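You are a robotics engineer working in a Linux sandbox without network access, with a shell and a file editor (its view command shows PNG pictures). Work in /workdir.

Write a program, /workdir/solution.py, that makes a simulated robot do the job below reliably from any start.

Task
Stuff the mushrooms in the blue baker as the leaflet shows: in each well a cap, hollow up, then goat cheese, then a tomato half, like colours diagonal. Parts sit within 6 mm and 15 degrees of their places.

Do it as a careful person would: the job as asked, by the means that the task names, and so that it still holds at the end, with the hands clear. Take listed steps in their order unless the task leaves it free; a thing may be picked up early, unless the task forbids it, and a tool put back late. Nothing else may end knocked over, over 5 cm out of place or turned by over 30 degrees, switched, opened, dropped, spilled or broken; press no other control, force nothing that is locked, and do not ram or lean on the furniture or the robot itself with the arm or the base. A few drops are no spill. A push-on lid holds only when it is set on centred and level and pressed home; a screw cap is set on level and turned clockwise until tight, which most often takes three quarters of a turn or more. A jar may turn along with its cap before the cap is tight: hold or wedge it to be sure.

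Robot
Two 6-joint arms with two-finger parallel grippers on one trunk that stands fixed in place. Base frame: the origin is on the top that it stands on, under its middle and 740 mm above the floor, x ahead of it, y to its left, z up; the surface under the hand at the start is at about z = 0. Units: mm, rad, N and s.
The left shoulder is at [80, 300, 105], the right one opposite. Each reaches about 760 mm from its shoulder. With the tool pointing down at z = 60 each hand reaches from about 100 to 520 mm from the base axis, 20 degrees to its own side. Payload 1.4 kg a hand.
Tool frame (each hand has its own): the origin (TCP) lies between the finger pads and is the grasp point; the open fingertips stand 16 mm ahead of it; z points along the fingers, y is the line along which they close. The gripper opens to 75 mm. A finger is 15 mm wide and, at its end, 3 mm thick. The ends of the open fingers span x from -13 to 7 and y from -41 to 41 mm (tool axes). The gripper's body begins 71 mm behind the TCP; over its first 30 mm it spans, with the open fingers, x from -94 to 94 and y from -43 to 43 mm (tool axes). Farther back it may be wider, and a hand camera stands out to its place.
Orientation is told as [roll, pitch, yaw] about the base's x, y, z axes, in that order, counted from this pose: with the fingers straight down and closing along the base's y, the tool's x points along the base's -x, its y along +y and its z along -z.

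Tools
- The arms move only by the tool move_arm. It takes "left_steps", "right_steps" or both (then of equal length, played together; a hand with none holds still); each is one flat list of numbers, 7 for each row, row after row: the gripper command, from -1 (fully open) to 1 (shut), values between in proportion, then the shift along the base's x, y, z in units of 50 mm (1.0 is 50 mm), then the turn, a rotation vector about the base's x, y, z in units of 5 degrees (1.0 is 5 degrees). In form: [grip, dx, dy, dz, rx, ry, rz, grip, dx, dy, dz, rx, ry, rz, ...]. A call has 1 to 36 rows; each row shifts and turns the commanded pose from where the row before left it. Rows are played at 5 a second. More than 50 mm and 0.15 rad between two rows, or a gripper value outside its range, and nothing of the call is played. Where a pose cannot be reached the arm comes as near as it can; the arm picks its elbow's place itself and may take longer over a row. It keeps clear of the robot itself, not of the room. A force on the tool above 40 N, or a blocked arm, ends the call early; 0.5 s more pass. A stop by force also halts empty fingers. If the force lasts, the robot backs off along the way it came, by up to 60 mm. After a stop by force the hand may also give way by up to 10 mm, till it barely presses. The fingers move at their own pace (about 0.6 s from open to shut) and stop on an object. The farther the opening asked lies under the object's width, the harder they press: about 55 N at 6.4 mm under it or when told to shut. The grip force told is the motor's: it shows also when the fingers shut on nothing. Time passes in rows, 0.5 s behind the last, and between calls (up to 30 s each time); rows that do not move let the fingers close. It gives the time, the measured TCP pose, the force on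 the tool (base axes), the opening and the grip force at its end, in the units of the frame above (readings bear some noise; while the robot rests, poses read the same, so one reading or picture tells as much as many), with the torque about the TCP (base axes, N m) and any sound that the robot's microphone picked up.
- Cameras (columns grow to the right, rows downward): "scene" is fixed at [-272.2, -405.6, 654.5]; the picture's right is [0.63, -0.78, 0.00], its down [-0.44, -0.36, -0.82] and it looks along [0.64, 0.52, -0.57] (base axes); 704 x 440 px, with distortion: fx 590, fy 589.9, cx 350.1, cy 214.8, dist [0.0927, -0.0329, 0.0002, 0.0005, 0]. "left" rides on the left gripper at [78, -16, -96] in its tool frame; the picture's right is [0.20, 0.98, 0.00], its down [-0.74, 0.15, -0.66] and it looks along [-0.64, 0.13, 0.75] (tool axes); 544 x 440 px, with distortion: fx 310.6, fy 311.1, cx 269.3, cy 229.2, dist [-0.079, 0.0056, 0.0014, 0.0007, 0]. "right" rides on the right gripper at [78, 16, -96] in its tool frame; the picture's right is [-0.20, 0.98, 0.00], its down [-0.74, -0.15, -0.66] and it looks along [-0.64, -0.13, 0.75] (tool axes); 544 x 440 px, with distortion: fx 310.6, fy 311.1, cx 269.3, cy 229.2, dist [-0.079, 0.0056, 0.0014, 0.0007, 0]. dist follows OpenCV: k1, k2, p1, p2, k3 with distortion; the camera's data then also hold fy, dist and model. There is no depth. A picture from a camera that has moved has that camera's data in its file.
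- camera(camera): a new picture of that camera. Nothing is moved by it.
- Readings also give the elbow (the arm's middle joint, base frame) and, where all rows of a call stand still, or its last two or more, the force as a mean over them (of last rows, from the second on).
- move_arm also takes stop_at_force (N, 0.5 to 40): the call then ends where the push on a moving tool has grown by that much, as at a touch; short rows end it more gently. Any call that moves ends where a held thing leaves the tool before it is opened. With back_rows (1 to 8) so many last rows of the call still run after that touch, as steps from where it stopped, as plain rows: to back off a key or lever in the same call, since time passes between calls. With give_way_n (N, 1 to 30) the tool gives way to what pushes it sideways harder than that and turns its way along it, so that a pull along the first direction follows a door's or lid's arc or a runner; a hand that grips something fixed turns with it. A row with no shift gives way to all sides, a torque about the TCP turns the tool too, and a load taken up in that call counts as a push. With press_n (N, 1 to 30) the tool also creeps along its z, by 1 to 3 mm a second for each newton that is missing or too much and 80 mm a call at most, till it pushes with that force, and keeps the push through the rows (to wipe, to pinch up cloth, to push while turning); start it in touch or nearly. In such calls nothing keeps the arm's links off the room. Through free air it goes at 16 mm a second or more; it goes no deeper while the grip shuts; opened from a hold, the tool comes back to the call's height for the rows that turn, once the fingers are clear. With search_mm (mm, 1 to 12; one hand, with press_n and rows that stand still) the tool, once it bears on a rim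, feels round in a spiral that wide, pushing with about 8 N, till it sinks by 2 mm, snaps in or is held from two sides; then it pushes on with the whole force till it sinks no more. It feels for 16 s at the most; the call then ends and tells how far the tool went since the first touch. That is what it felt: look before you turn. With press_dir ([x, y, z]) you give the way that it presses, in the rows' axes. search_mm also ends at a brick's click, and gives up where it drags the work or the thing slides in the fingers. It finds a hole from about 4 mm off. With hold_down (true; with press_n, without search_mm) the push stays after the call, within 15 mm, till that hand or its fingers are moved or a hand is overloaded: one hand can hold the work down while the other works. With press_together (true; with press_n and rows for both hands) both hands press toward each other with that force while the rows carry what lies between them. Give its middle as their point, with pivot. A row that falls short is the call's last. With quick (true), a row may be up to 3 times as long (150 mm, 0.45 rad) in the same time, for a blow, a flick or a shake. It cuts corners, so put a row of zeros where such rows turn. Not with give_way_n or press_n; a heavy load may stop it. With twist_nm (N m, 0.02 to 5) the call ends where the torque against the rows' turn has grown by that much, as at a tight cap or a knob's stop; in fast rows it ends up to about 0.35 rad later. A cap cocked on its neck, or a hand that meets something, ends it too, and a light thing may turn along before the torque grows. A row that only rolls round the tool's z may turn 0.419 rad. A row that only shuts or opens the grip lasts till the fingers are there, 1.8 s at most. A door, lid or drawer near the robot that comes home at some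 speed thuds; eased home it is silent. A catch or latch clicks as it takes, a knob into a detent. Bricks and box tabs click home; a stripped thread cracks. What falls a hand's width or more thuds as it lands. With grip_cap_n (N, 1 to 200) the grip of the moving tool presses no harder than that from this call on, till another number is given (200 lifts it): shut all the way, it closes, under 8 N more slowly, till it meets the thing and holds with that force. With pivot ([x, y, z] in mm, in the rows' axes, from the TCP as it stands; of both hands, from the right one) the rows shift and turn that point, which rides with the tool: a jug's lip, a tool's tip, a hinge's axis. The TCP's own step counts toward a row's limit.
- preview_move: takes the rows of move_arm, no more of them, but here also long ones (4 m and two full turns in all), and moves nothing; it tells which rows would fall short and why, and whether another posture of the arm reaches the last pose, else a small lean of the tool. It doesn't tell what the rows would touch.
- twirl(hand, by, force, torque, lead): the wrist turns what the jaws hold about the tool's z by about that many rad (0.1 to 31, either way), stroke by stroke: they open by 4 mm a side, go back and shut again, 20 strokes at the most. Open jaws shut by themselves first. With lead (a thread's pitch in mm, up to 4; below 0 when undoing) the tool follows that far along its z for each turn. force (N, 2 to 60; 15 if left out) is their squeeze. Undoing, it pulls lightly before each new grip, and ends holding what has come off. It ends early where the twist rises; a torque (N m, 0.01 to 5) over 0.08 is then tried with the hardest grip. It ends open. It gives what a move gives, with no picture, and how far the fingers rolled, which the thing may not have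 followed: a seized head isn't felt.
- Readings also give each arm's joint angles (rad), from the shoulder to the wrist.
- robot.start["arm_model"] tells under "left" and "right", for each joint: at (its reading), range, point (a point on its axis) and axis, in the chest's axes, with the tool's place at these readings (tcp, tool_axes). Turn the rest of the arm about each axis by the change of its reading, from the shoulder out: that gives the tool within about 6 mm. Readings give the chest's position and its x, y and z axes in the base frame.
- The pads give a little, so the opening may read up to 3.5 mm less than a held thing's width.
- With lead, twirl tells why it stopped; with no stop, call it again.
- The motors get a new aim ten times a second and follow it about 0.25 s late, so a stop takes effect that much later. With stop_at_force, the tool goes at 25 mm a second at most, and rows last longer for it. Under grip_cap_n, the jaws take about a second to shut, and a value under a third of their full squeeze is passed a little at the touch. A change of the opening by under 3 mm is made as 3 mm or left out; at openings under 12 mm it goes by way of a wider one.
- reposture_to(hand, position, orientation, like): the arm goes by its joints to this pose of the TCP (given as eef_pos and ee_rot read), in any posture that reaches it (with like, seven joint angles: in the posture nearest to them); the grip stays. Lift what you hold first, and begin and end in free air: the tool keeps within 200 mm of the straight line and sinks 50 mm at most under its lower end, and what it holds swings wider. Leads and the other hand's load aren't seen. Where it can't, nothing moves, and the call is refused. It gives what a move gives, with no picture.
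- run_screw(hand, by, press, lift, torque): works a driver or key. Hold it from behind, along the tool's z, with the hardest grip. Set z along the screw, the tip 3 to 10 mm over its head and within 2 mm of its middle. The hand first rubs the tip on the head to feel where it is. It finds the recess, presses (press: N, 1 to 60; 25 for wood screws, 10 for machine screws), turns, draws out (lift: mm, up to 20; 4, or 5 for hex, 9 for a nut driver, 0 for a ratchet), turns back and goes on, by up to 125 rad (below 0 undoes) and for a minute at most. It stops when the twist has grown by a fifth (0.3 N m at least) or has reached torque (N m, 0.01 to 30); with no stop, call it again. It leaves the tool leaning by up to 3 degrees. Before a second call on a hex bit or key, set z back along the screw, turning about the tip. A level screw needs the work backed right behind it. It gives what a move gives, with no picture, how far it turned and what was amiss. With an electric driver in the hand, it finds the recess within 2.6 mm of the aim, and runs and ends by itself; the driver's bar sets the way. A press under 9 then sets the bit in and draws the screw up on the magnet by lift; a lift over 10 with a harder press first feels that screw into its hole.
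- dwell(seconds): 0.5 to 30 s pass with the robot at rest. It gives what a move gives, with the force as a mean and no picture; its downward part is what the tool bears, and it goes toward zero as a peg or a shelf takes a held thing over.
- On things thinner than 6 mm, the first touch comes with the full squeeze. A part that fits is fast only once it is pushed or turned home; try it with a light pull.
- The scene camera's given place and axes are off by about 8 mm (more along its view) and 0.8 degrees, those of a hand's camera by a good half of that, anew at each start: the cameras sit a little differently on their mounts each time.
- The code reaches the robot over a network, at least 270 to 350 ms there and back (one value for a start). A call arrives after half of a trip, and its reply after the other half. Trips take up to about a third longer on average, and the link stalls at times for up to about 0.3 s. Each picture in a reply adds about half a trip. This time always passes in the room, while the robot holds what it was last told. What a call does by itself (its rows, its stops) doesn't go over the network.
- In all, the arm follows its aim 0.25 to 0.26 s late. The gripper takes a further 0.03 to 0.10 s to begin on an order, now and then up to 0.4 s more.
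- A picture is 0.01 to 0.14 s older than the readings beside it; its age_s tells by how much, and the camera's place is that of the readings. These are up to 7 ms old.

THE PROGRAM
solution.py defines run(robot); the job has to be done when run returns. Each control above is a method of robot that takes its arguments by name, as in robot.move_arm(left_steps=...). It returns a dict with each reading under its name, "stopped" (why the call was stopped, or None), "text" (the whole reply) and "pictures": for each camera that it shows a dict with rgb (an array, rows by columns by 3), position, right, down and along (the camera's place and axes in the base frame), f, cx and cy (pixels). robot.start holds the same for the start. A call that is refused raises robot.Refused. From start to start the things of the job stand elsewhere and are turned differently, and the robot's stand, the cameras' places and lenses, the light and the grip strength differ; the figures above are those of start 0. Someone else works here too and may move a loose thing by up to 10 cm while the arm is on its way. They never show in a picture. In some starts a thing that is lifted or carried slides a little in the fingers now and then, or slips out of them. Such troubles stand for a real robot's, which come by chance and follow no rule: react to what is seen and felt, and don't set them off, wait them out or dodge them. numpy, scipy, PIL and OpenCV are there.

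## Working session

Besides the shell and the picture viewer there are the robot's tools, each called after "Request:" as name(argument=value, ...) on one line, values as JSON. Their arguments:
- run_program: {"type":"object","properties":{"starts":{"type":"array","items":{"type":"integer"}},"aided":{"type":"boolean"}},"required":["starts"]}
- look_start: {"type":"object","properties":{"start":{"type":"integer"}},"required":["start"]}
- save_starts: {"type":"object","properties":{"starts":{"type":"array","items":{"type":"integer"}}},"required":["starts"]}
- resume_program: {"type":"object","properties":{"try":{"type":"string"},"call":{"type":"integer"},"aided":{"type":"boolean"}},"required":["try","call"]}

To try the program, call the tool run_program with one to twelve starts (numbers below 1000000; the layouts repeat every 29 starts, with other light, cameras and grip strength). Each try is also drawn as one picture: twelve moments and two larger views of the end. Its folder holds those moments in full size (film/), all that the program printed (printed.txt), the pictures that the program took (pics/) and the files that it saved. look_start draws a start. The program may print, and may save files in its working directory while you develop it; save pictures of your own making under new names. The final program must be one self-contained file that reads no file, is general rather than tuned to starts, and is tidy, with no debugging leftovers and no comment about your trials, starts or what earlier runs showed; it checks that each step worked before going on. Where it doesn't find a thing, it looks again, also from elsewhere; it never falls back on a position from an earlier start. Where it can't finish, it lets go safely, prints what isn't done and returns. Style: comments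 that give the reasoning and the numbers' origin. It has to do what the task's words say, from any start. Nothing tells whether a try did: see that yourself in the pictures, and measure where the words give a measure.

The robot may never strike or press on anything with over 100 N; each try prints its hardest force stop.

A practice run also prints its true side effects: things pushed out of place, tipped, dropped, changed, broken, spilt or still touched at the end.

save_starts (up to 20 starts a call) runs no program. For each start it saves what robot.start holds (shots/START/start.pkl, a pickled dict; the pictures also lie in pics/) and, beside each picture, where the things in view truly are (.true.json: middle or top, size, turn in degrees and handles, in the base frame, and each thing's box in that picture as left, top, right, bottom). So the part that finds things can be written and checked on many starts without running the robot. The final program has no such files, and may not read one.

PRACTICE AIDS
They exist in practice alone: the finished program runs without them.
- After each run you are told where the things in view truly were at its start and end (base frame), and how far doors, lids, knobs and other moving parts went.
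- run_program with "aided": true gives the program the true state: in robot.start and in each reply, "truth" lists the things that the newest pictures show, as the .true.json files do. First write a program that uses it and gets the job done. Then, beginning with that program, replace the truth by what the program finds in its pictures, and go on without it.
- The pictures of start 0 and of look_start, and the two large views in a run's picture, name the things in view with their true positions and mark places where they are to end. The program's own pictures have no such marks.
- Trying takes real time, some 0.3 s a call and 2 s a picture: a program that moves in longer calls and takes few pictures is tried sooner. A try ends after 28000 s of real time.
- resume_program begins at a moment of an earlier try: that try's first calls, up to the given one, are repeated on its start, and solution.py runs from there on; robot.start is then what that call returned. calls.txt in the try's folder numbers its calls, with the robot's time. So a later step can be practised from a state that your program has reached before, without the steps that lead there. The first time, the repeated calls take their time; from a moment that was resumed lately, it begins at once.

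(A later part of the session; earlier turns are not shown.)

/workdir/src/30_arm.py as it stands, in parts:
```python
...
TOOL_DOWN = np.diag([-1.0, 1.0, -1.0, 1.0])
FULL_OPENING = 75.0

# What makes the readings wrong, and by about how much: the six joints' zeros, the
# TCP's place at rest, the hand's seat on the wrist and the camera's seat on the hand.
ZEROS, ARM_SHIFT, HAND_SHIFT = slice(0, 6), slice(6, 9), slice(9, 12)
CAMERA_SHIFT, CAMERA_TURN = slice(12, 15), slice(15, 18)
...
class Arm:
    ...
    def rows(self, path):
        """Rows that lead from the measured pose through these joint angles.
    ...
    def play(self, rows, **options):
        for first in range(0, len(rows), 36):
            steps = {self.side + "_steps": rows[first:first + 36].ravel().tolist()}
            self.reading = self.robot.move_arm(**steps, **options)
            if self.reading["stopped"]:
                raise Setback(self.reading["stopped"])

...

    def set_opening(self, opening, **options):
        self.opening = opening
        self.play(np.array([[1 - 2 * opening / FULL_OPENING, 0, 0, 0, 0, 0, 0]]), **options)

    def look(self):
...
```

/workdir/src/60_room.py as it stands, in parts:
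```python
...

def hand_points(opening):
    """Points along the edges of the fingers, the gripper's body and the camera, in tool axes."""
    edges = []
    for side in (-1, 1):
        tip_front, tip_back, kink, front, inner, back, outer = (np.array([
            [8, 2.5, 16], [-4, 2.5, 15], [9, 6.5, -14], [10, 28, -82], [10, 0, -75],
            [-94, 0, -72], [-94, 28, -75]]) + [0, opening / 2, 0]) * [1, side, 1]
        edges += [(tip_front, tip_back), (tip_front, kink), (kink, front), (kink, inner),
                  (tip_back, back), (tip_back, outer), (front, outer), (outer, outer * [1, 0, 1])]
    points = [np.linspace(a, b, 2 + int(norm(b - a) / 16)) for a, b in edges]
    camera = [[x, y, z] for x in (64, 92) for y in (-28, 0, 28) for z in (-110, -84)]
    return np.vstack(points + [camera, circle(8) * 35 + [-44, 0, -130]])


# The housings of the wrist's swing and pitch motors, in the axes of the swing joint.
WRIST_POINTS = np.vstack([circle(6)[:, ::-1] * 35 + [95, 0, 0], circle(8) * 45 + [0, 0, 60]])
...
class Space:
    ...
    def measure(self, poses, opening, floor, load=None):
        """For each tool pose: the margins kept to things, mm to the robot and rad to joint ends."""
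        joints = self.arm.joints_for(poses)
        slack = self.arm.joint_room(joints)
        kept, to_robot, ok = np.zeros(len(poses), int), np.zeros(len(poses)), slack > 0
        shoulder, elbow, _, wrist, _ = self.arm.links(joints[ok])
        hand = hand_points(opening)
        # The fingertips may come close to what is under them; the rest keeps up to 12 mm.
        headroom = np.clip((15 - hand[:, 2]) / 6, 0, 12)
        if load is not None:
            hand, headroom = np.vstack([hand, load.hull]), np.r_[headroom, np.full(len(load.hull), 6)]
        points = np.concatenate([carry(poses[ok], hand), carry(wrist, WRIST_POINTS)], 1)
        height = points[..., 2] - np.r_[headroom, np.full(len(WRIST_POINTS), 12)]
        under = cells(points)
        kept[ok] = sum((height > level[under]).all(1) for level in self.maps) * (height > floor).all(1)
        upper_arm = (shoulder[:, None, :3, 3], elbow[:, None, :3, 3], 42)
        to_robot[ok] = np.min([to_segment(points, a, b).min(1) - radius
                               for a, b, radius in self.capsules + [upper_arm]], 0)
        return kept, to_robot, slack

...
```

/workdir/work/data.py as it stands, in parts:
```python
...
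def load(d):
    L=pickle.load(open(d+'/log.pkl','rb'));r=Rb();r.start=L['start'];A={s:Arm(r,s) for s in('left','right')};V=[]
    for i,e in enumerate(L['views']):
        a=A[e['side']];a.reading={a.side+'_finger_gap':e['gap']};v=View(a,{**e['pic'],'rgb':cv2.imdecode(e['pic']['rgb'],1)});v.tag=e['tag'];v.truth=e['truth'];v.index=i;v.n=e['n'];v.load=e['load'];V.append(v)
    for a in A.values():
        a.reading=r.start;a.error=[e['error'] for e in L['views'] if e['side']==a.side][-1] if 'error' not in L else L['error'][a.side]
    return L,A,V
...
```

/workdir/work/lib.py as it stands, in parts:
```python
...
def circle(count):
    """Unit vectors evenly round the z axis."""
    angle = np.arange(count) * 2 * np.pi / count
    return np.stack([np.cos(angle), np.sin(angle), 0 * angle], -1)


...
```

```bash
cd /workdir; cat src/70_job.py
```

```text
# ---------------------------------------------------------------- the job

def survey_posture(swivel, near, side):
    """A posture with the camera about 380 mm up, looking steeply down to one side of the arm."""
    return np.array([np.radians(swivel), *((-0.3, 2.0, 1.45) if near else (0.2, 1.46, 1.39)),
                     -0.5 * side, 1.15 * side])


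# Together these views cover all of the table that the hands reach.
SURVEY = {"left": [survey_posture(*each) for each in (
              (0, False, -1), (5, True, -1), (-10, True, -1), (-35, True, -1),
              (-50, False, 1), (-30, False, 1), (-15, False, 1), (10, True, 1))],
          "right": [survey_posture(*each) for each in (
              (-5, True, -1), (10, False, -1), (50, False, -1), (40, False, 1), (15, False, 1))]}
# Drawn in and turned outward, an arm is out of the other's way.
PARKED = {"left": np.array([0.3, -0.15, 1.85, 1.35, 0, 0]),
          "right": np.array([-0.3, -0.15, 1.85, 1.35, 0, 0])}
YAWS = turn(2, np.radians(np.arange(0, 360, 15)))
ATTITUDES = np.array([yaw @ turn(1, pitch) @ turn(0, roll) @ TOOL_DOWN for yaw in YAWS
                      for pitch in np.radians([-30, -15, 0, 15, 30]) for roll in np.radians([-25, 0, 25])])
PITCHES = np.radians(np.arange(-45, 46, 7.5))
SEARCH_POINTS = np.array([[x, y, 10.0] for x in (110, 280, 450) for y in range(-260, 650, 150)])

HOVER = 50.0            # the hand looks at a part from this far back along its fingers
GRIP_FORCE = 4.0        # soft food dents from 7 N, and the heaviest part weighs some tenths of a newton
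PICK_PLAY, RELEASE_PLAY = 7.0, 4.0      # mm between each pad and the part
DETOUR = 8.0            # the cost of putting a part down on the way and taking it anew
# The task allows 6 mm and 15 degrees; the rest is left for what the pictures are off.
ALLOWED_MISS, ALLOWED_LEAN = 3.5, 11.0
# How far a part may be from where it was last seen (mm, and rad of tilt), and the baker.
PART_SPREAD, BAKER_SPREAD = [6, 6, 6, 0.2, 0.2], [4, 4, 3, 0.02, 0.02, 0.02]
MOST_SETBACKS, MOST_IN_A_ROW = 60, 14


class Job:
    def __init__(self, robot):
        self.robot, self.arms = robot, [Arm(robot, "left"), Arm(robot, "right")]
        self.table = Table()
        self.setbacks = self.in_a_row = 0
        self.chance = np.random.default_rng(0)

    # ---- getting about

    def other(self, arm):
        return self.arms[arm is self.arms[0]]

    def space(self, arm, without=()):
        return Space(arm, self.other(arm), self.table.heights(without))

    def whim(self, shape):
        """Chance costs that grow with each setback, so that the next try is made another way."""
        return self.chance.random(shape) * min(self.in_a_row, 4)

    def go_to_best(self, arm, poses, cost):
        """Go to the cheapest of some poses to which there is a free way, and tell which it is."""
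        space = self.space(arm)
        for best in np.argsort(cost)[:8]:
            path = space.route(poses[best]) if np.isfinite(cost[best]) else None
            if path is not None:
                arm.follow(path, 30.0 if arm.load else 45.0)
                return best
        raise Setback("no free way")

    def take_posture(self, arm, joints):
        self.go_to_best(arm, [arm.true_pose(joints)], [0])

    def park(self, arm):
        if abs(arm.joints - PARKED[arm.side]).max() > 0.1:
            self.take_posture(arm, PARKED[arm.side])

    def look_at(self, arm, target, distances, penalty=lambda joints: 0):
        """Take the camera to where it has a point in plain sight, from steeply above if it can."""
        self.park(self.other(arm))
        if arm.load is None:
            arm.opening = FULL_OPENING
        mount = arm.mount()
        aim = unit(mount[:3, :3] @ [0, -0.33, 1])       # the picture's free part, over the fingertips
        poses = np.concatenate([shift(target) @ ATTITUDES @ shift(-mount[:3, 3] - aim * distance)
                                for distance in distances])
        joints = arm.joints_for(poses)
        slant = np.degrees(np.arccos(-(poses[:, :3, :3] @ aim)[:, 2]))
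        self.go_to_best(arm, poses, self.space(arm).cost(poses, arm.width, CRUISE + 15, arm.load)
                        + (slant / 30) ** 2 + 0.3 * abs(joints - arm.joints).max(1)
                        + penalty(joints) + self.whim(len(poses)))
        return arm.look()

    # ---- getting to know the table

    def sweep(self, arm):
        """The survey views of one arm."""
        self.park(self.other(arm))
        views = []
        for joints in SURVEY[arm.side]:
            self.take_posture(arm, joints + [self.whim(1)[0] * -0.05 * arm.sign, 0, 0, 0, 0, 0])
            views.append(arm.look())
        return views

    def sightings(self, arm, views):
        """The baker in these views and in four more, taken with the wrist held otherwise."""
        found = list(filter(None, map(find_baker, views)))
        if found and arm is self.arms[0]:
            self.table.baker = max(found, key=lambda each: len(each[1].points))[0]
        if self.table.baker is None:
            raise Setback("the baker isn't to be seen")
        seen = [edges.view.joints for _, edges in found]

        def sameness(joints):
            return sum(3 * np.exp(-(((joints - old) / [0.5, 0.5, 0.5, 0.5, 0.5, 1.2]) ** 2).sum(1))
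                       for old in seen)

        for _ in range(4):
            view = self.look_at(arm, self.table.baker[:3, 3], (210, 260, 330, 420), sameness)
            seen.append(view.joints)
            found += filter(None, [find_baker(view)])
        return found

    def get_bearings(self):
        views, fingers, sightings = [], [], []
        for arm in self.arms:
            own = self.sweep(arm)
            fingers.append(find_fingers(own))
            sightings += self.sightings(arm, own)
            views += own
        self.table.baker, misfits = calibrate(fingers, sightings)
        if np.percentile(misfits, 85) > 2.5:
            raise Setback("the views of the baker don't agree")
        self.table.survey(views + [edges.view for _, edges in sightings if edges.view not in views])
        self.take_in(views)
        return True

    def take_in(self, views):
        found = [each for view in views for each in find_parts(view, self.table.could_be_loose)]
        return self.table.note(part for part, _ in sorted(found, key=lambda each: -each[1]))

    def search(self, kinds):
        """Look over the whole table for a missing part."""
        start = self.arms[0].pose[:3, 3]
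        for point in sorted(SEARCH_POINTS, key=lambda point: norm(point - start)):
            arm = self.arms[int(point[1] < 0)]
            try:
                fresh = self.take_in([self.look_at(arm, point, (300, 360, 430))])
            except Setback:
                continue
            if any(part.kind in kinds for part in fresh):
                return
        raise Setback("no more of " + " or ".join(sorted(kinds)) + " is to be seen")

    def baker_in(self, view):
        """The baker's pose as this view has it, which is what counts for a hand close by."""
        table, load = self.table, view.arm.load
        hiding = [part.hull for part in table.placed + table.loose]
        hiding += [load.within(view.tool).hull] if load else []
        found = fit_baker(view, table.baker, BAKER_SPREAD, (10, 8, 6, 4, 3, 2), hiding)
        if found is None:
            self.find_baker_anew(view.arm)
            raise Setback("the baker wasn't seen where it stood")
        return found[0]

    def find_baker_anew(self, arm):
        table = self.table
        self.withdraw(arm)
        view = self.look_at(arm, table.baker[:3, 3], (330, 400))
        found = find_baker(view, [arm.load.within(view.tool).hull] if arm.load else [])
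        if found is not None:
            pose = found[0] @ turn(2, 0 if found[0][:2, 0] @ table.baker[:2, 0] > 0 else np.pi)
            table.baker = shift([*pose[:2, 3], 0]) @ turn(2, np.arctan2(pose[1, 0], pose[0, 0]))

    # ---- choosing how to take a part and put it down

    def awkwardness(self, arm, part, tools):
        """The cost of each of some tool poses at a part, the ways there and away included."""
        space, opening = self.space(arm, without=[part.pose]), part.shape.opening(PICK_PLAY)
        # A part may have been seen a little under its ground, by what the arm is off.
        sunk = np.clip(self.table.ground[cells(part.middle)] - part.pose[2, 3], 0, 4)
        poses = shift([0, 0, sunk + 1.5]) @ tools.reshape(-1, 4, 4)
        back = poses @ shift([0, 0, -HOVER])
        slant = np.degrees(np.arccos(unit((back @ arm.mount())[:, :3, 3] - part.middle)[:, 2]))
        cost = (space.cost(poses, opening, -10) + (lean(poses) / 25) ** 2 + (slant / 50) ** 4
                + sum(0.3 * space.cost(each, opening, -10) for each in (back, shift([0, 0, 25]) @ poses)))
        return cost.reshape(tools.shape[:-2])

    def open_wells(self, part):
        """The wells that can take this part now."""
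        table = self.table
        layer = min(map(len, table.stacks))
        return [well for well, stack in enumerate(table.stacks)
                if len(stack) == layer and table.place_of(well).kind == part.kind
                and not any(table.covers(each, well) for each in table.loose if each is not part)]

    def goals(self, part):
        """Where a part can go next: its place, the well (None for a stop on the way) and the cost."""
        table = self.table
        return ([(table.place_of(well).within(table.baker), well, 0) for well in self.open_wells(part)]
                + [(spot, None, DETOUR) for spot in table.free_spots(part.kind)[:2]])

    def onward_cost(self, arm, part):
        """For each pitch of the tool on a part, the cost of getting rid of it again."""
        holds = np.array([part.shape.hold(pitch) for pitch in PITCHES])
        return np.min([extra + self.awkwardness(arm, goal, goal.pose @ YAWS[::2] @ holds[:, None]).min(1)
                       for goal, _, extra in self.goals(part)] + [np.full(len(holds), np.inf)], 0)

    def grasps(self, arm, part, onward):
        """Tool poses for taking a part, and their costs."""
        tools = part.pose @ YAWS @ np.array([part.shape.hold(pitch) for pitch in PITCHES])[:, None]
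        cost = self.awkwardness(arm, part, tools) + (onward + (PITCHES / 0.5) ** 2)[:, None]
        return tools.reshape(-1, 4, 4), cost.ravel()

    def choose(self):
        """The next part to take, with the arm for it and its onward costs."""
        table = self.table
        layer = min(map(len, table.stacks))
        wells = [well for well, stack in enumerate(table.stacks) if len(stack) == layer]
        kinds = {table.place_of(well).kind for well in wells}
        if not any(part.kind in kinds for part in table.loose):
            self.search(kinds)
        # What lies in or next to the baker goes first, which makes room there.
        wanted = [part for part in table.loose
                  if part.kind in kinds or any(table.covers(part, well) for well in wells)]
        for part in sorted(wanted, key=lambda part: (part.doubts, apart(part.pose, table.baker))):
            options = []
            for arm in self.arms:
                if np.isfinite(self.grasps(arm, part, 0)[1].min()):
                    onward = self.onward_cost(arm, part)
                    options.append((self.grasps(arm, part, onward)[1].min() + self.whim(1)[0], arm, onward))
            cost, arm, onward = min(options, key=lambda each: each[0], default=(np.inf, None, None))
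            if np.isfinite(cost):
                return arm, part, onward
        raise Setback("no hand can get at the parts")

    # ---- taking a part and putting it down

    def withdraw(self, arm):
        """Back the fingers away from whatever they are among."""
        if arm.pose[2, 3] < 90:
            arm.slide(arm.pose @ shift([0, 0, -HOVER]))

    def seen_again(self, part, seen):
        """Note a part as just seen, or that it wasn't. Tilts within the fit's scatter count as none."""
        if seen is None:
            part.doubts += 1
            self.table.loose = [each for each in self.table.loose if each.doubts < 2]
            raise Setback(f"the {part.kind} wasn't seen where it lay")
        return self.table.note([seen.level() if lean(seen.pose) < 8 else seen])[0]

    def pick(self, arm, part, onward):
        """Take a part up, unless it turns out to sit right in its well already."""
        view = self.look_at(arm, part.middle, (200, 250, 320))
        part = self.seen_again(part, next((each for each in self.take_in([view])
                                           if each.kind == part.kind and each.overlaps(part)), None))
        if any(self.table.covers(part, well) and self.accept(view, part, well) for well in self.open_wells(part)):
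            return
        arm.opening = part.shape.opening(PICK_PLAY)
        # A second choice is made from close by, where the part's tilt shows best.
        for stay in (0.3, 4.0):
            tools, cost = self.grasps(arm, part, onward)
            hovers = tools @ shift([0, 0, -HOVER])
            cost += stay * abs(arm.joints_for(hovers) - arm.joints).max(1)
            grasp = tools[self.go_to_best(arm, hovers, cost + (self.whim(len(cost)) if stay < 1 else 0))]
            before, part = part, self.seen_again(part, refit_part(arm.look(), part, PART_SPREAD))
            grasp = shift(part.middle - before.middle) @ grasp
            if lean(inv(before.pose) @ part.pose) < 5:
                break
        arm.slide(grasp @ shift([0, 0, -12]), stride=10.0)
        arm.slide(grasp, stride=4.0)
        seen = refit_part(arm.look(), part, [3, 3, 3, 0.05, 0.05]) or part
        grasp = shift(seen.middle - part.middle) @ grasp
        if norm(arm.settle(grasp)) > 5:
            raise Setback(f"the fingers don't get round the {part.kind}")
        arm.set_opening(0, grip_cap_n=GRIP_FORCE)
        held = seen.within(inv(arm.pose))
        arm.load = held.within(shift([0, -held.middle[1], 0]))      # the fingers centre it
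        self.table.loose.remove(part)
        self.check_grip(arm)
        arm.slide(shift([0, 0, 15]) @ arm.pose, stride=5.0)
        arm.slide(grasp @ shift([0, 0, -HOVER]), stride=10.0)
        self.check_grip(arm)

    def check_grip(self, arm):
        # The pads give by up to 3.5 mm.
        if not -6 < arm.gap - 2 * arm.load.shape.radius < 3:
            raise Setback(f"the {arm.load.kind} isn't in the fingers")

    def look_at_load(self, arm):
        """A view from the carrying hand, which also tells how the part sits in the fingers by now."""
        self.check_grip(arm)
        view = arm.look()
        seen = refit_part(view, arm.load.within(view.tool), [4, 4, 4, 0.15, 0.15])
        if seen is not None:
            arm.load = seen.within(inv(view.tool))
        return view

    def aim(self, view, goal, well):
        """Where the carried part's underside is to go, as this view has it."""
        if well is None:
            return goal.pose[:3, 3]
        place, stack = self.table.place_of(well).pose[:3, 3], self.table.stacks[well]
        # Halfway between its proper place and the middle of what it is to sit on.
        place[:2] = (place[:2] + stack[-1].pose[:2, 3]) / 2 if stack else place[:2]
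        return carry(self.baker_in(view), place[None])[0]

    def deliver(self, arm):
        """Put the carried part in a well or, if this hand can't as it holds it, on a free spot."""
        self.park(self.other(arm))
        for stay in (0.3, 4.0, 4.0):
            goals = self.goals(arm.load)
            tools = np.array([goal.pose @ YAWS @ inv(arm.load.pose) for goal, _, _ in goals])
            cost = np.concatenate([extra + self.awkwardness(arm, goal, each)
                                   for (goal, _, extra), each in zip(goals, tools)])
            rise = [[0, 0, max(25, CRUISE - goal.pose[2, 3])] for goal, _, _ in goals]
            hovers = (shift(rise)[:, None] @ tools).reshape(-1, 4, 4)
            cost += stay * abs(arm.joints_for(hovers) - arm.joints).max(1) + self.whim(len(cost))
            goal, well, _ = goals[self.go_to_best(arm, hovers, cost) // len(YAWS)]
            view = self.look_at_load(arm)
            if lean(arm.pose @ arm.load.pose) < 7:
                break

        def over(place, height):
            return shift(place + [0, 0, height] - (arm.pose @ arm.load.pose)[:3, 3]) @ arm.pose
        # A cheese sinks 10 mm into its cap, so the last look is taken above that.
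        above = over(self.aim(view, goal, well), 13 if goal.kind == "cheese" else 7)
        arm.slide(above, stride=8.0)
        arm.settle(above)
        place = self.aim(self.look_at_load(arm), goal, well)
        down = over(place, 0.5)
        arm.settle(over(place, (arm.pose @ arm.load.pose)[2, 3] - place[2]))
        arm.slide(shift([0, 0, 2.5]) @ down, stride=4.0)
        arm.settle(shift([0, 0, 2.5]) @ down)
        arm.slide(down, stride=2.0)
        part = self.release(arm)
        view = arm.look()
        part = self.seen_again(part, refit_part(view, part, PART_SPREAD))
        if well is not None and not self.accept(view, part, well):
            raise Setback(f"the {part.kind} sits askew")

    def release(self, arm):
        part, arm.load = arm.load.within(arm.pose), None
        self.table.loose.append(part)
        arm.set_opening(part.shape.opening(RELEASE_PLAY))
        arm.slide(shift([0, 0, 15]) @ arm.pose, stride=5.0)
        arm.slide(arm.pose @ shift([0, 0, 15 - HOVER]), stride=10.0)
        return part

    def accept(self, view, part, well):
        """Count a part as placed if it sits right in its well."""
        table = self.table
        sitting, place = part.within(inv(self.baker_in(view))), table.place_of(well)
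        # Its height is known far better than one picture tells it, so slide it along the line of sight.
        sight = carry(inv(table.baker), view.camera[None, :3, 3])[0] - sitting.middle
        too_high = sitting.middle[2] - place.middle[2]
        sitting = sitting.within(shift(-sight / sight[2] * np.clip(too_high, -2, 2)))
        if apart(sitting.level().pose, place.pose) > ALLOWED_MISS or lean(sitting.pose) > ALLOWED_LEAN or abs(too_high) > 5:
            return False
        table.loose.remove(part)
        table.stacks[well].append(sitting)
        self.in_a_row = 0
        return True

    # ---- the whole job

    def inspect(self):
        """Check the top layer as a whole; what is amiss counts as loose again."""
        table, arm = self.table, self.arms[0]
        view = self.look_at(arm, table.baker[:3, 3], (260, 320))
        self.baker_in(view)
        for well, stack in enumerate(table.stacks):
            expected = stack.pop().within(table.baker)
            part = refit_part(view, expected, PART_SPREAD)
            table.loose.append(part or expected)
            if part is not None:
                self.accept(view, part, well)

    def recover(self, setback):
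        print("Setback:", setback)
        self.setbacks, self.in_a_row = self.setbacks + 1, self.in_a_row + 1
        for arm in self.arms:
            if arm.load is not None:
                arm.reading = self.robot.dwell(seconds=1)       # for fingers that lost it to close
                try:
                    self.check_grip(arm)
                except Setback:
                    # It lies somewhere below, and is looked for there.
                    below = (arm.pose @ arm.load.pose)[:3, 3]
                    below[2] = self.table.heights()[cells(below)]
                    self.table.loose.append(Part(arm.load.kind, shift(below)))
                    arm.set_opening(arm.load.shape.opening(PICK_PLAY))
                    arm.load = None
            self.withdraw(arm)

    def persist(self, step):
        """Repeat a step until it says that it is done; False if the setbacks get too many."""
        trouble = None
        while self.setbacks < MOST_SETBACKS and self.in_a_row < MOST_IN_A_ROW:
            try:
                if trouble is not None:
                    trouble, setback = None, trouble
                    self.recover(setback)
                if step():
                    return True
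            except (Setback, self.robot.Refused) as setback:
                trouble = setback
        return False

    def work_on(self, layer):
        """One step toward a full layer. True once it is full and has been checked."""
        def full():
            return all(len(stack) > layer for stack in self.table.stacks)
        carrying = [arm for arm in self.arms if arm.load]
        if carrying:
            self.deliver(carrying[0])
        elif not full():
            self.pick(*self.choose())
        else:
            self.inspect()
            if not full():
                raise Setback("the layer doesn't look right")
            return True
        return False

    def stand_back(self):
        for arm in self.arms:
            if arm.load is not None:
                self.deliver(arm)
            arm.opening = FULL_OPENING
            self.park(arm)
        return True


def run(robot):
    job = Job(robot)
    done = job.persist(job.get_bearings) and all(
        job.persist(lambda: job.work_on(layer)) for layer in range(LAYERS))
    job.setbacks = job.in_a_row = 0
    job.persist(job.stand_back)
    if done:
        print("All four mushrooms are stuffed.")
    else:
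        print("Not done. Layers in the four wells:", [len(stack) for stack in job.table.stacks])
```

```bash
cd /workdir/work; cat build.py devlog.py g2.py data.py a1.py a2.py a3.py plan.py
```

```text
import sys,glob
src=''.join(open(f).read() for f in sorted(glob.glob('/workdir/src/*.py')))
open('/workdir/work/lib.py','w').write(src)
if len(sys.argv)>1:
    extra=''.join(open('/workdir/work/'+f+'.py').read() for f in sys.argv[1:] if f!='final')
    open('/workdir/solution.py','w').write(src.rstrip()+'\n'+extra)


# ======== development logging
import pickle as _pk, time as _time, traceback as _tb
np.set_printoptions(suppress=True, linewidth=200, precision=1)
LOG = dict(views=[], calls=[], notes=[]); TAG = ['']
def note(*a): LOG['notes'].append(' '.join(str(v) for v in a))
class _Robot:
    def __init__(s, r): s.r = r; s.start = r.start; s.Refused = r.Refused; s.n = 0; s.truth = r.start.get('truth')
    def __getattr__(s, name):
        def call(**k):
            out = getattr(s.r, name)(**k); s.n += 1
            if out.get('truth'): s.truth = out['truth']
            LOG['calls'].append((s.n, name, k, {a: b for a, b in out.items() if a not in ('pictures', 'truth', 'text', 'chest axes', 'chest position')}))
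            if out.get('stopped'): note('STOPPED', s.n, name, out['stopped'])
            if 'short' in out.get('text', '') and name == 'move_arm': note('SHORT', s.n, out['text'][out['text'].find('short') - 40:][:200])
            return out
        return call
def _look(self):
    r = self.robot.camera(camera=self.side); p = r['pictures'][self.side]; v = View(self, p); v.truth = r.get('truth'); v.index = len(LOG['views'])
    LOG['views'].append(dict(tag=TAG[0], n=self.robot.n, side=self.side, pic={**p, 'rgb': cv2.imencode('.png', p['rgb'])[1]}, truth=v.truth, gap=self.gap, error=self.error.copy(), load=None if self.load is None else (self.load.kind, self.load.pose.copy())))
    return v
Arm.look = _look
def logged(body):
    def run(robot):
        LOG['start'] = {k: v for k, v in robot.start.items() if k != 'pictures'}
        LOG['start']['pictures'] = {k: {**p, 'rgb': None} for k, p in robot.start['pictures'].items()}
        t = _time.process_time()
        try: body(_Robot(robot))
        except Exception: print(_tb.format_exc()[-1200:])
        print('cpu', round(_time.process_time() - t), 'views', len(LOG['views']))
        _pk.dump(LOG, open('log.pkl', 'wb')); open('notes.txt', 'w').write('\n'.join(LOG['notes']))
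    return run
def kind_of(t):
    n = t['name']
    return 'cap' if n == 'mushroom cap' else 'cheese' if 'cheese' in n else n.split()[0] if 'tomato' in n else None
def _tagged(cls, name):
    f = getattr(cls, name)
    def g(self, *a, **k):
        old = TAG[0]; TAG[0] = name if name not in ('get_bearings',) else 'survey'
        if name in ('pick',): note('PICK', self.robot.n, a[0].side, a[1].kind, a[1].middle, 'lean', round(float(lean(a[1].pose))))
        if name in ('deliver',): note('DELIVER', self.robot.n, a[0].side)
        if name == 'recover': note('RECOVER', self.robot.n, str(a[0])[:200])
        try:
            out = f(self, *a, **k)
            if name == 'accept': note('ACCEPT', self.robot.n, out, a[2], (self.table.stacks[a[2]][-1].pose[:3, 3] - WELLS[a[2]], round(float(lean(self.table.stacks[a[2]][-1].pose)))) if out else '')
            if name == 'get_bearings': LOG['baker'] = self.table.baker; LOG['error'] = {a.side: a.error for a in self.arms}; note('LOOSE', [(p.kind, p.middle.round().tolist()) for p in self.table.loose])
            return out
        finally: TAG[0] = old
    setattr(cls, name, g)
for _n in ('get_bearings', 'pick', 'deliver', 'accept', 'inspect', 'recover', 'search', 'find_baker_anew'): _tagged(Job, _n)
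_refit = refit_part
def refit_part(view, guess, spread, hiding=()):
    p = _refit(view, guess, spread, hiding)
    LOG['views'][view.index].setdefault('fits', []).append((guess.kind, guess.pose.copy(), None if p is None else p.pose.copy()))
    note('  fit v%d' % view.index, guess.kind, None if p is None else (p.middle - guess.middle, 'lean', round(float(lean(p.pose))), 'z', round(float(p.pose[2, 3]), 1)), 'gap', view.gap)
    return p
_run = run
run = logged(_run)
import sys,pickle,glob,time;sys.path.insert(0,'/workdir/work')
from lib import *
from sheet import sheet
np.set_printoptions(suppress=True,linewidth=220,precision=1)
def kind_of(t):
    n=t['name'];return 'cap' if n=='mushroom cap' else 'cheese' if 'cheese' in n else n.split()[0] if 'tomato' in n else None
class Rb: pass
def load(d):
    L=pickle.load(open(d+'/log.pkl','rb'));r=Rb();r.start=L['start'];A={s:Arm(r,s) for s in('left','right')};V=[]
    for i,e in enumerate(L['views']):
        a=A[e['side']];a.reading={a.side+'_finger_gap':e['gap']};v=View(a,{**e['pic'],'rgb':cv2.imdecode(e['pic']['rgb'],1)});v.tag=e['tag'];v.truth=e['truth'];v.index=i;v.n=e['n'];v.load=e['load'];V.append(v)
    for a in A.values():
        a.reading=r.start;a.error=[e['error'] for e in L['views'] if e['side']==a.side][-1] if 'error' not in L else L['error'][a.side]
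    return L,A,V
def label(im,t,y=18):
    im=np.ascontiguousarray(im);cv2.putText(im,t,(4,y),0,.5,(0,0,0),3);cv2.putText(im,t,(4,y),0,.5,(0,255,0),1);return im
def gauge(L):
    b=[t for t in L['start']['truth'] if 'baker' in t['name']][0];B=L['baker']
    return B@inv(shift([*b['centre'][:2],0])@turn(2,np.radians(b['yaw']+90)*.5+.5*np.arctan2(B[1,0],B[0,0])))
def truths(v,G):
    return [(kind_of(t),carry(G,np.array([t['centre']],float))[0],t) for t in v.truth if kind_of(t)]
def crop(v,p,mm,size=200,gamma=True):
    uv=v.project(p[None])[0];h=mm*310/((p-v.camera[:3,3])@v.camera[:3,2]);k=size/(2*h)
    M=np.array([[k,0,size/2-k*uv[0]],[0,k,size/2-k*uv[1]]]);im=cv2.warpAffine(v.rgb,M,(size,size),flags=cv2.INTER_CUBIC)[:,:,::-1]
    if gamma: im=np.clip(im*(190/max(np.percentile(im[size//4:-size//4,size//4:-size//4],90),30)),0,255).astype(np.uint8)
    return np.ascontiguousarray(im),M
def target(v,G):
    T=truths(v,G);return min(T,key=lambda t:norm(t[1][:2]-v.tool[:2,3]) if v.tag=='hover' else norm(v.project(t[1][None])[0]-[269,126])) if T else None
def replay(d,n=None):
    """A job with the table as surveyed in a logged run, and the arms as after call n."""
    from fake import F
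    L,A,V=load(d);r=F(0);r.start=L['start'];j=Job(r);j.arms=[A['left'],A['right']]
    last=[o for m,name,k,o in L['calls'] if 'left_eef_pos' in o and (n is None or m<=n)][-1];r.r=last
    for a in j.arms: a.robot=r;a.reading=last
    S=[v for v in V if v.tag=='survey'];j.table.baker=L['baker'];j.table.survey(S);j.take_in(S)
    return L,V,j
if __name__=='__main__':
    L,A,V=load(sys.argv[1]);sheet([label(V[i].rgb[:,:,::-1],f'{i} {V[i].tag}') for i in eval(sys.argv[2])],'/workdir/work/s.png',int(sys.argv[3]),float(sys.argv[4]))
from data import *
d=sys.argv[1];L,A,V=load(d);G=gauge(L)
for v,e in zip(V,L['views']):
    for kind,g,p in e.get('fits',[]):
        P=Part(kind,g if p is None else p);T=[t for t in truths(v,G) if t[0]==kind]
        if not T: continue
        t=min(T,key=lambda t:norm(t[1]-P.middle))
        print(v.index,v.tag,kind,'ok' if p is not None else 'FAIL','err',P.middle-t[1],'lean %.0f/%d'%(lean(P.pose),t[2]['tilt']),'true',t[2]['centre'],t[2]['foot_top_z'],'in tool',carry(inv(v.tool),P.middle[None])[0],'tool lean %.0f'%lean(v.tool),'tips z',carry(v.tool,np.array([[2,s*v.gap/2,15] for s in(-1,1)]))[:,2])
from data import *
def true_baker(t,B):
    yaw=np.radians(t['yaw']+90)
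    return shift([*t['centre'][:2],0])@turn(2,yaw)
def rows(d):
  L,A,V=load(d);G=gauge(L)
  for v,e in zip(V,L['views']):
    b=[t for t in v.truth if 'baker' in t['name']]
    for kind,g,p in e.get('fits',[]):
        if not b or p is None: continue
        P=Part(kind,p);T=[t for t in truths(v,np.eye(4)) if t[0]==kind]
        if not T: continue
        TB=true_baker(b[0],L['baker'])
        hide=[Part(k,G@shift(c-[0,0,SHAPES[k].height/2])).hull for k,c,_ in truths(v,np.eye(4))]+[P.hull]
        f=fit_baker(v,G@TB,BAKER_SPREAD,(10,8,6,4,3,2),hide)
        if f is None or apart(f[0],p)>110: continue
        rel=carry(inv(f[0]),P.middle[None])[0]
        t=min(T,key=lambda t:norm(carry(inv(TB),t[1][None])[0]-rel));tr=carry(inv(TB),t[1][None])[0]
        err=rel-tr;c=v.camera[:3,3];s=unit(P.middle-c)
        print(v.index,v.tag,kind,'held' if v.load else 'free','rel err',err,'along sight %.1f'%(err@s),'lean %.0f/%d'%(lean(P.pose),t[2]['tilt']),'true rel',tr,'baker fit',(inv(G@TB)@f[0])[:3,3],'lean %.1f'%lean(f[0]),len(f[1].points),b[0]['centre'][:2],b[0]['yaw'],'slant %.0f'%np.degrees(np.arccos(-s[2])))
if __name__=='__main__':
    for d in sys.argv[1:]: rows(d)
from data import *
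L,A,V=load(sys.argv[1]);ims=[]
for i in eval(sys.argv[2]):
    v=V[i];e=L['views'][i]
    for kind,g,p in e.get('fits',[])[:1]:
        P=Part(kind,g if p is None else p);im,M=crop(v,P.middle,P.shape.radius*1.5,480)
        to=lambda q:np.int32((q@M[:,:2].T+M[:,2])*16)
        ed,sight=part_edges(v,P,2,v.clear())
        for a,b in zip(to(v.project(carry(P.pose,ed.points))),to(ed.pixels)):
            cv2.circle(im,tuple(a),24,(0,255,0),-1,16,4);cv2.circle(im,tuple(b),20,(0,0,255),-1,16,4)
        ims.append(label(im,f'{i} {v.tag} {kind} gap {v.gap} {"FAIL" if p is None else ""}'))
sheet(ims,'/workdir/work/s.png',int(sys.argv[3]) if len(sys.argv)>3 else 3,float(sys.argv[4]) if len(sys.argv)>4 else 1)
from data import *
from fake import F
from multiprocessing import Pool
import lib
cv2.setNumThreads(1)
def things(i):
    import json
    T={}
    for f in glob.glob(f'/workdir/shots/{i}/pics/*.true.json'):
        for t in json.load(open(f))['things']:
            if 'centre' in t: T[t['name'],tuple(t['centre'])]=t
    return list(T.values())
def one(i):
    j=Job(F(i));T=j.table;th=things(i);b=[t for t in th if 'baker' in t['name']][0]
    T.baker=shift([*b['centre'][:2],0])@turn(2,np.radians(b['yaw']+90));foot=455 if i==12 else 505
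    T.furniture=np.float32((abs(GRID_Y-b['centre'][1])<240)*np.clip((GRID_X-foot+6)*1.73,0,265));T.bare[:]=True
    T.loose=[Part(kind_of(t),shift(np.array(t['centre'])-[0,0,SHAPES[kind_of(t)].height/2])) for t in th if kind_of(t)]
    for a in j.arms: a.follow(np.linspace(a.joints,PARKED[a.side],10))
    s=f'{i:2} n{len(T.loose)} ';t0=time.time()
    for p in T.loose:
        T.stacks=[[] for _ in range(4)]
        for l in range({'cap':0,'cheese':1}.get(p.kind,2)):
            for w in range(4): T.stacks[w].append(T.place_of(w))
        o=[]
        for a in j.arms:
            if np.isfinite(j.grasps(a,p,0)[1].min()):
                on=j.onward_cost(a,p);c=j.grasps(a,p,on)[1];k=c.argmin()//24;o.append((c.min(),a.side[0],np.degrees(PITCHES[k]).round(),on[k]))
        c=min(o,default=(np.inf,'-',0,0))
        if c[0]>16: s+=f"| {p.kind}{p.middle[:2].round().tolist()} {c[0]:.0f} {c[1]} p{c[2]:.0f} on{c[3]:.0f} "
    return s+f' {time.time()-t0:.0f}s'
if __name__=='__main__': print('\n'.join(Pool(2).map(one,eval(sys.argv[1]))))
```

```bash
cd /workdir && cp -r src src_ctx4 && python3 - <<'EOF'
import re
def sub(f,a,b,n=1):
    s=open(f).read(); assert a in s,(f,a); open(f,'w').write(s.replace(a,b,n))
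# hand model
s=open('src/60_room.py').read()
a=s.index('def hand_points'); b=s.index("# The housings of the wrist")
s=s[:a]+'''def hand_points(opening, camera):
    """Points along the edges of the fingers, the gripper's body and the camera, in tool axes."""
    edges = []
    for side in (-1, 1):
        tip_front, tip_back, kink, front, inner, back, outer = (np.array([
            [8, 2.5, 16], [-4, 2.5, 15], [9, 6.5, -14], [10, 28, -82], [10, 0, -75],
            [-90, 0, -54], [-90, 23, -54]]) + [0, opening / 2, 0]) * [1, side, 1]
        low, high = np.array([[-94, 43 * side, -72], [-94, 43 * side, -101]])
        edges += [(tip_front, tip_back), (tip_front, kink), (kink, front), (kink, inner),
                  (tip_back, back), (tip_back, outer), (front, outer), (outer, outer * [1, 0, 1]),
                  (low, low * [1, 0, 1]), (low, high)]
    points = [np.linspace(a, b, 2 + int(norm(b - a) / 16)) for a, b in edges]
    box = camera + [[x, y, z] for x in (-18, 20) for y in (-20, 0, 20) for z in (-19, 16)]
    return np.vstack(points + [box, circle(8) * 35 + [-44, 0, -130]])


'''+s[b:]
s=s.replace("hand = hand_points(opening)","hand = hand_points(opening, self.arm.told_mount[:3, 3])")
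open('src/60_room.py','w').write(s)
EOF
cat work/g3.py | head -60; cat work/fake.py; cat runs/013_start3/notes.txt | head -40
```

```text
class Skip(Exception): pass
def experiment(robot):
    job = Job(robot); TAG[0] = 'survey'; job.persist(job.get_bearings); T = job.table
    plain = Arm.set_opening; mode = [None]
    def shut(a, ask, **k):
        try: plain(a, ask, **k)
        except Setback: note('stop')
    def trial(self, opening, **k):
        cap, ask, rows = mode[0]; out = []; first = None
        for i in range(14):
            shut(self, 33 + (i * 3.7) % 8, grip_cap_n=200) if i else None; t = self.reading['t']; g = self.gap
            try: self.play(np.array([[1 - ask / 37.5, 0.004 * (-1) ** i * (rows == 1), 0, 0, 0, 0, 0]] * rows), grip_cap_n=cap)
            except Setback: out.append('stop')
            a = '%.1f t%.1f %.1f/%.1f' % (g, self.reading['t'] - t, self.gap, self.reading[self.side + '_finger_force'])
            self.reading = robot.dwell(seconds=0.5); out.append(a + ' %.1f' % self.gap); first = first or self.gap
            if self.gap < 23.2: break
        note('tomato', self.side, mode[0], '\n   ' + ' | '.join(out)); shut(self, 40, grip_cap_n=200); raise Skip
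    Arm.set_opening = trial
    parts = [p for p in T.loose if p.kind in ('red', 'yellow')]
    for mode[0], p in zip(((1, 0, 1), (3, 0, 1), (1, 0, 10), (5, 0, 1)), parts):
        arm = min(job.arms, key=lambda a: job.grasps(a, p, 0)[1].min())
        try: job.pick(arm, p, 0)
        except (Skip, Setback) as e: note(repr(e)); job.withdraw(arm)
run = logged(experiment)
"""kinematic dry run on a logged or saved start"""
import sys,pickle,json,time;sys.path.insert(0,'/workdir/work')
import numpy as np
from scipy.spatial.transform import Rotation as Rot
class F:
    class Refused(Exception): pass
    def __init__(s,i):
        s.start=pickle.load(open(f'/workdir/shots/{i}/start.pkl','rb'));s.start['truth']=json.load(open(f'/workdir/shots/{i}/pics/000_scene.true.json'))['things'];s.r=dict(s.start);s.rows=0
    def move_arm(s,**k):
        r=dict(s.r)
        for side in('left','right'):
            if side+'_steps' in k:
                p=np.array(r[side+'_eef_pos']);R=Rot.from_euler('xyz',r[side+'_ee_rot'])
                for row in np.reshape(k[side+'_steps'],(-1,7)):
                    assert np.linalg.norm(row[1:4])<=1 and np.linalg.norm(row[4:])*np.radians(5)<.15 and abs(row[0])<=1,row
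                    p=p+row[1:4]*50;R=Rot.from_rotvec(row[4:]*np.radians(5))*R;s.rows+=1
                r[side+'_eef_pos']=p;r[side+'_ee_rot']=R.as_euler('xyz');r[side+'_finger_gap']=37.5*(1-row[0])
        s.r=r;return r
    def preview_move(s,**k): return {'text':''}
    def camera(s,camera): return s.start
LOOSE [('red', [263.0, -158.0, 14.0]), ('cheese', [384.0, -204.0, 9.0]), ('yellow', [143.0, 12.0, 12.0]), ('cheese', [345.0, -129.0, 16.0]), ('yellow', [202.0, -116.0, 13.0]), ('red', [121.0, 83.0, 12.0]), ('cap', [338.0, 429.0, 10.0]), ('cheese', [474.0, -264.0, 6.0]), ('cheese', [140.0, -156.0, 14.0]), ('cap', [325.0, 232.0, 18.0]), ('cap', [447.0, 396.0, 10.0]), ('cap', [174.0, 230.0, 10.0])]
wall 507.5 edge 475.0
wall 45 90 30 [10.3 12.8 14.5 14.7 15.  15.6] [-94.  15. -72.] wrist -32 [ -3.  -18.1   2.4]
wall 0 0 73 [18.3 21.2 24.4 24.8 25.2 25.8] [ 10.   64.5 -82. ] wrist 24 [-1.5 -5.1  0.1]
wall 0 0 35 [-1.3  2.1  4.7  5.2  5.9  5.9] [ 10.   45.5 -82. ] wrist 23 [-2.1 -5.5  0. ]
wall 0 45 73 [26.4 30.4 31.7 32.  32.7 32.6] [-94.   64.5 -75. ] wrist 16 [-1.5 -5.8  1.3]
wall 0 90 73 [ 3.8  6.7  9.7 10.7 11.2 11.6] [-94.   64.5 -75. ] wrist 23 [-1.9 -5.4 -0.1]
wall 0 135 73 [24.6 27.2 30.6 31.7 32.2 32.4] [-94.  -64.5 -75. ] wrist 22 [-0.4 -7.1  2.7]
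wall 0 -45 73 [38.2 41.5 44.6 46.3 46.4 47.3] [  92.   28. -110.] wrist -7 [ 1.4 -5.7  2.5]
wall -20 45 73 [0.6 3.4 5.8 5.6 5.9 5.9] [-94.   64.5 -75. ] wrist 24 [-0.9 -5.4 -0.4]
wall 20 45 73 [17.8 21.3 23.5 24.2 25.  25.2] [-94.   64.5 -75. ] wrist -28 [-2.4 -9.3  2.3]
wall 20 90 73 [15.3 18.5 22.1 22.6 22.8 23.1] [-94.   36.5 -72. ] wrist 8 [-3.4 -7.9  0.7]
wall -20 0 73 [-8.3 -7.7 -7.6 -7.3 -6.8 -6.2] [ 10.   64.5 -82. ] wrist 25 [-2.4 -7.8  0.2]
PICK 220 left cap [325.  232.1  18.3] lean 2
  fit v22 cap (array([ 0.2, -1.9, -0.9]), 'lean', 1, 'z', 9.6) gap 72.7
  fit v23 cap (array([0.9, 1.1, 1.1]), 'lean', 1, 'z', 10.7) gap 72.7
grip 59 cap 2 ask 0 (57.1, 1.2) (57.1, 1.3) t 2.1
grip 59 cap 3 ask 0 (54.5, 7.0) (54.5, 6.5) t 2.0
grip 59 cap 4 ask 0 (56.2, 2.8) (56.2, 2.5) t 2.2
grip 59 cap 5 ask 0 (55.2, 4.1) (55.2, 4.0) t 2.2
grip 59 cap 3 ask 51 (55.2, 4.3) (55.2, 4.4) t 2.0
grip 59 cap 4 ask 51 (55.2, 4.2) (55.2, 3.6) t 2.1
grip 59 cap 5 ask 51 (55.4, 3.7) (55.4, 4.1) t 2.4
grip 59 cap 4 ask 54 (55.4, 4.0) (55.4, 3.6) t 2.3
grip 59 cap 1 ask 0 (55.9, 2.8) (55.9, 3.1) t 2.1
gap 54.5 6.8
gap 54.5 6.5
DELIVER 260 left
gap 54.5 7.3
  fit v24 cap (array([ 0.3, -1.6, -1.8]), 'lean', 1, 'z', 43.8) gap 54.5
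gap 54.5 6.7
  fit v25 cap (array([-0.1, -0.7, -0.3]), 'lean', 2, 'z', 15.8) gap 54.5
  fit v26 cap (array([-0.3,  3.1, -5.1]), 'lean', 2, 'z', 7.6) gap 67.4
ACCEPT 283 True 0 (array([0.7, 2.1, 7.3]), 1)
PICK 283 left cheese [ 139.9 -155.6   14.4] lean 3
  fit v28 cheese (array([-0.8, -1.4, -1.8]), 'lean', 3, 'z', 5.7) gap 48.0
  fit v29 cheese (array([-0.3, -1.1, -0.6]), 'lean', 4, 'z', 5.2) gap 48.0
  fit v30 cheese None gap 48.0
grip 34 cap 2 ask 0 (31.2, 4.6) (31.4, 5.9) t 2.3
grip 34 cap 3 ask 0 (31.4, 6.6) (31.4, 6.8) t 2.8
```

```bash
cd /workdir && python3 - <<'EOF'
def sub(f,a,b,n=1):
    s=open(f).read(); assert a in s,(f,a); open(f,'w').write(s.replace(a,b,n))
sub('src/30_arm.py','''    def set_opening(self, opening, **options):
        self.opening = opening
        self.play(np.array([[1 - 2 * opening / FULL_OPENING, 0, 0, 0, 0, 0, 0]]), **options)
''','''    def set_opening(self, opening):
        self.opening = opening
        self.play(np.array([[1 - 2 * opening / FULL_OPENING, 0, 0, 0, 0, 0, 0]]))

    def shut(self):
        """Close on a part. So gentle a grip takes up to two seconds, which are ten rows."""
        self.opening = 0
        self.play(np.tile([1.0, 0, 0, 0, 0, 0, 0], (10, 1)), grip_cap_n=GRIP_FORCE)
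''')
sub('src/30_arm.py','FULL_OPENING = 75.0\n','''FULL_OPENING = 75.0
# Soft food dents from 7 N, and the jaws pass the limit that they are given by a few
# newtons. So they get the least there is; the heaviest part weighs a fifth of a newton.
GRIP_FORCE = 1.0
''')
J='src/70_job.py'
sub(J,'''GRIP_FORCE = 4.0        # soft food dents from 7 N, and the heaviest part weighs some tenths of a newton
''','')
sub(J,"arm.set_opening(0, grip_cap_n=GRIP_FORCE)","arm.shut()")
sub(J,'''        # The pads give by up to 3.5 mm.
        if not -6 < arm.gap - 2 * arm.load.shape.radius < 3:''','''        # Pads and part both give, by up to 7 mm together; empty fingers shut all the way.
        if not -10 < arm.gap - 2 * arm.load.shape.radius < 3:''')
EOF
python3 work/build.py devlog g2; ls runs | head -50 | tr '\n' ' '
```

```text
002_start1 004_start0 005_start0 006_start1 006_start19 006_start2 007_start0 008_start1 009_start0 009_start14 010_start14 010_start33 010_start38 010_start41 010_start44 010_start46 010_start50 010_start53 011_start14 012_start26 012_start3 013_start26 013_start3 014_start23 014_start32 015_start23 016_start23 017_start25 017_start28 
```

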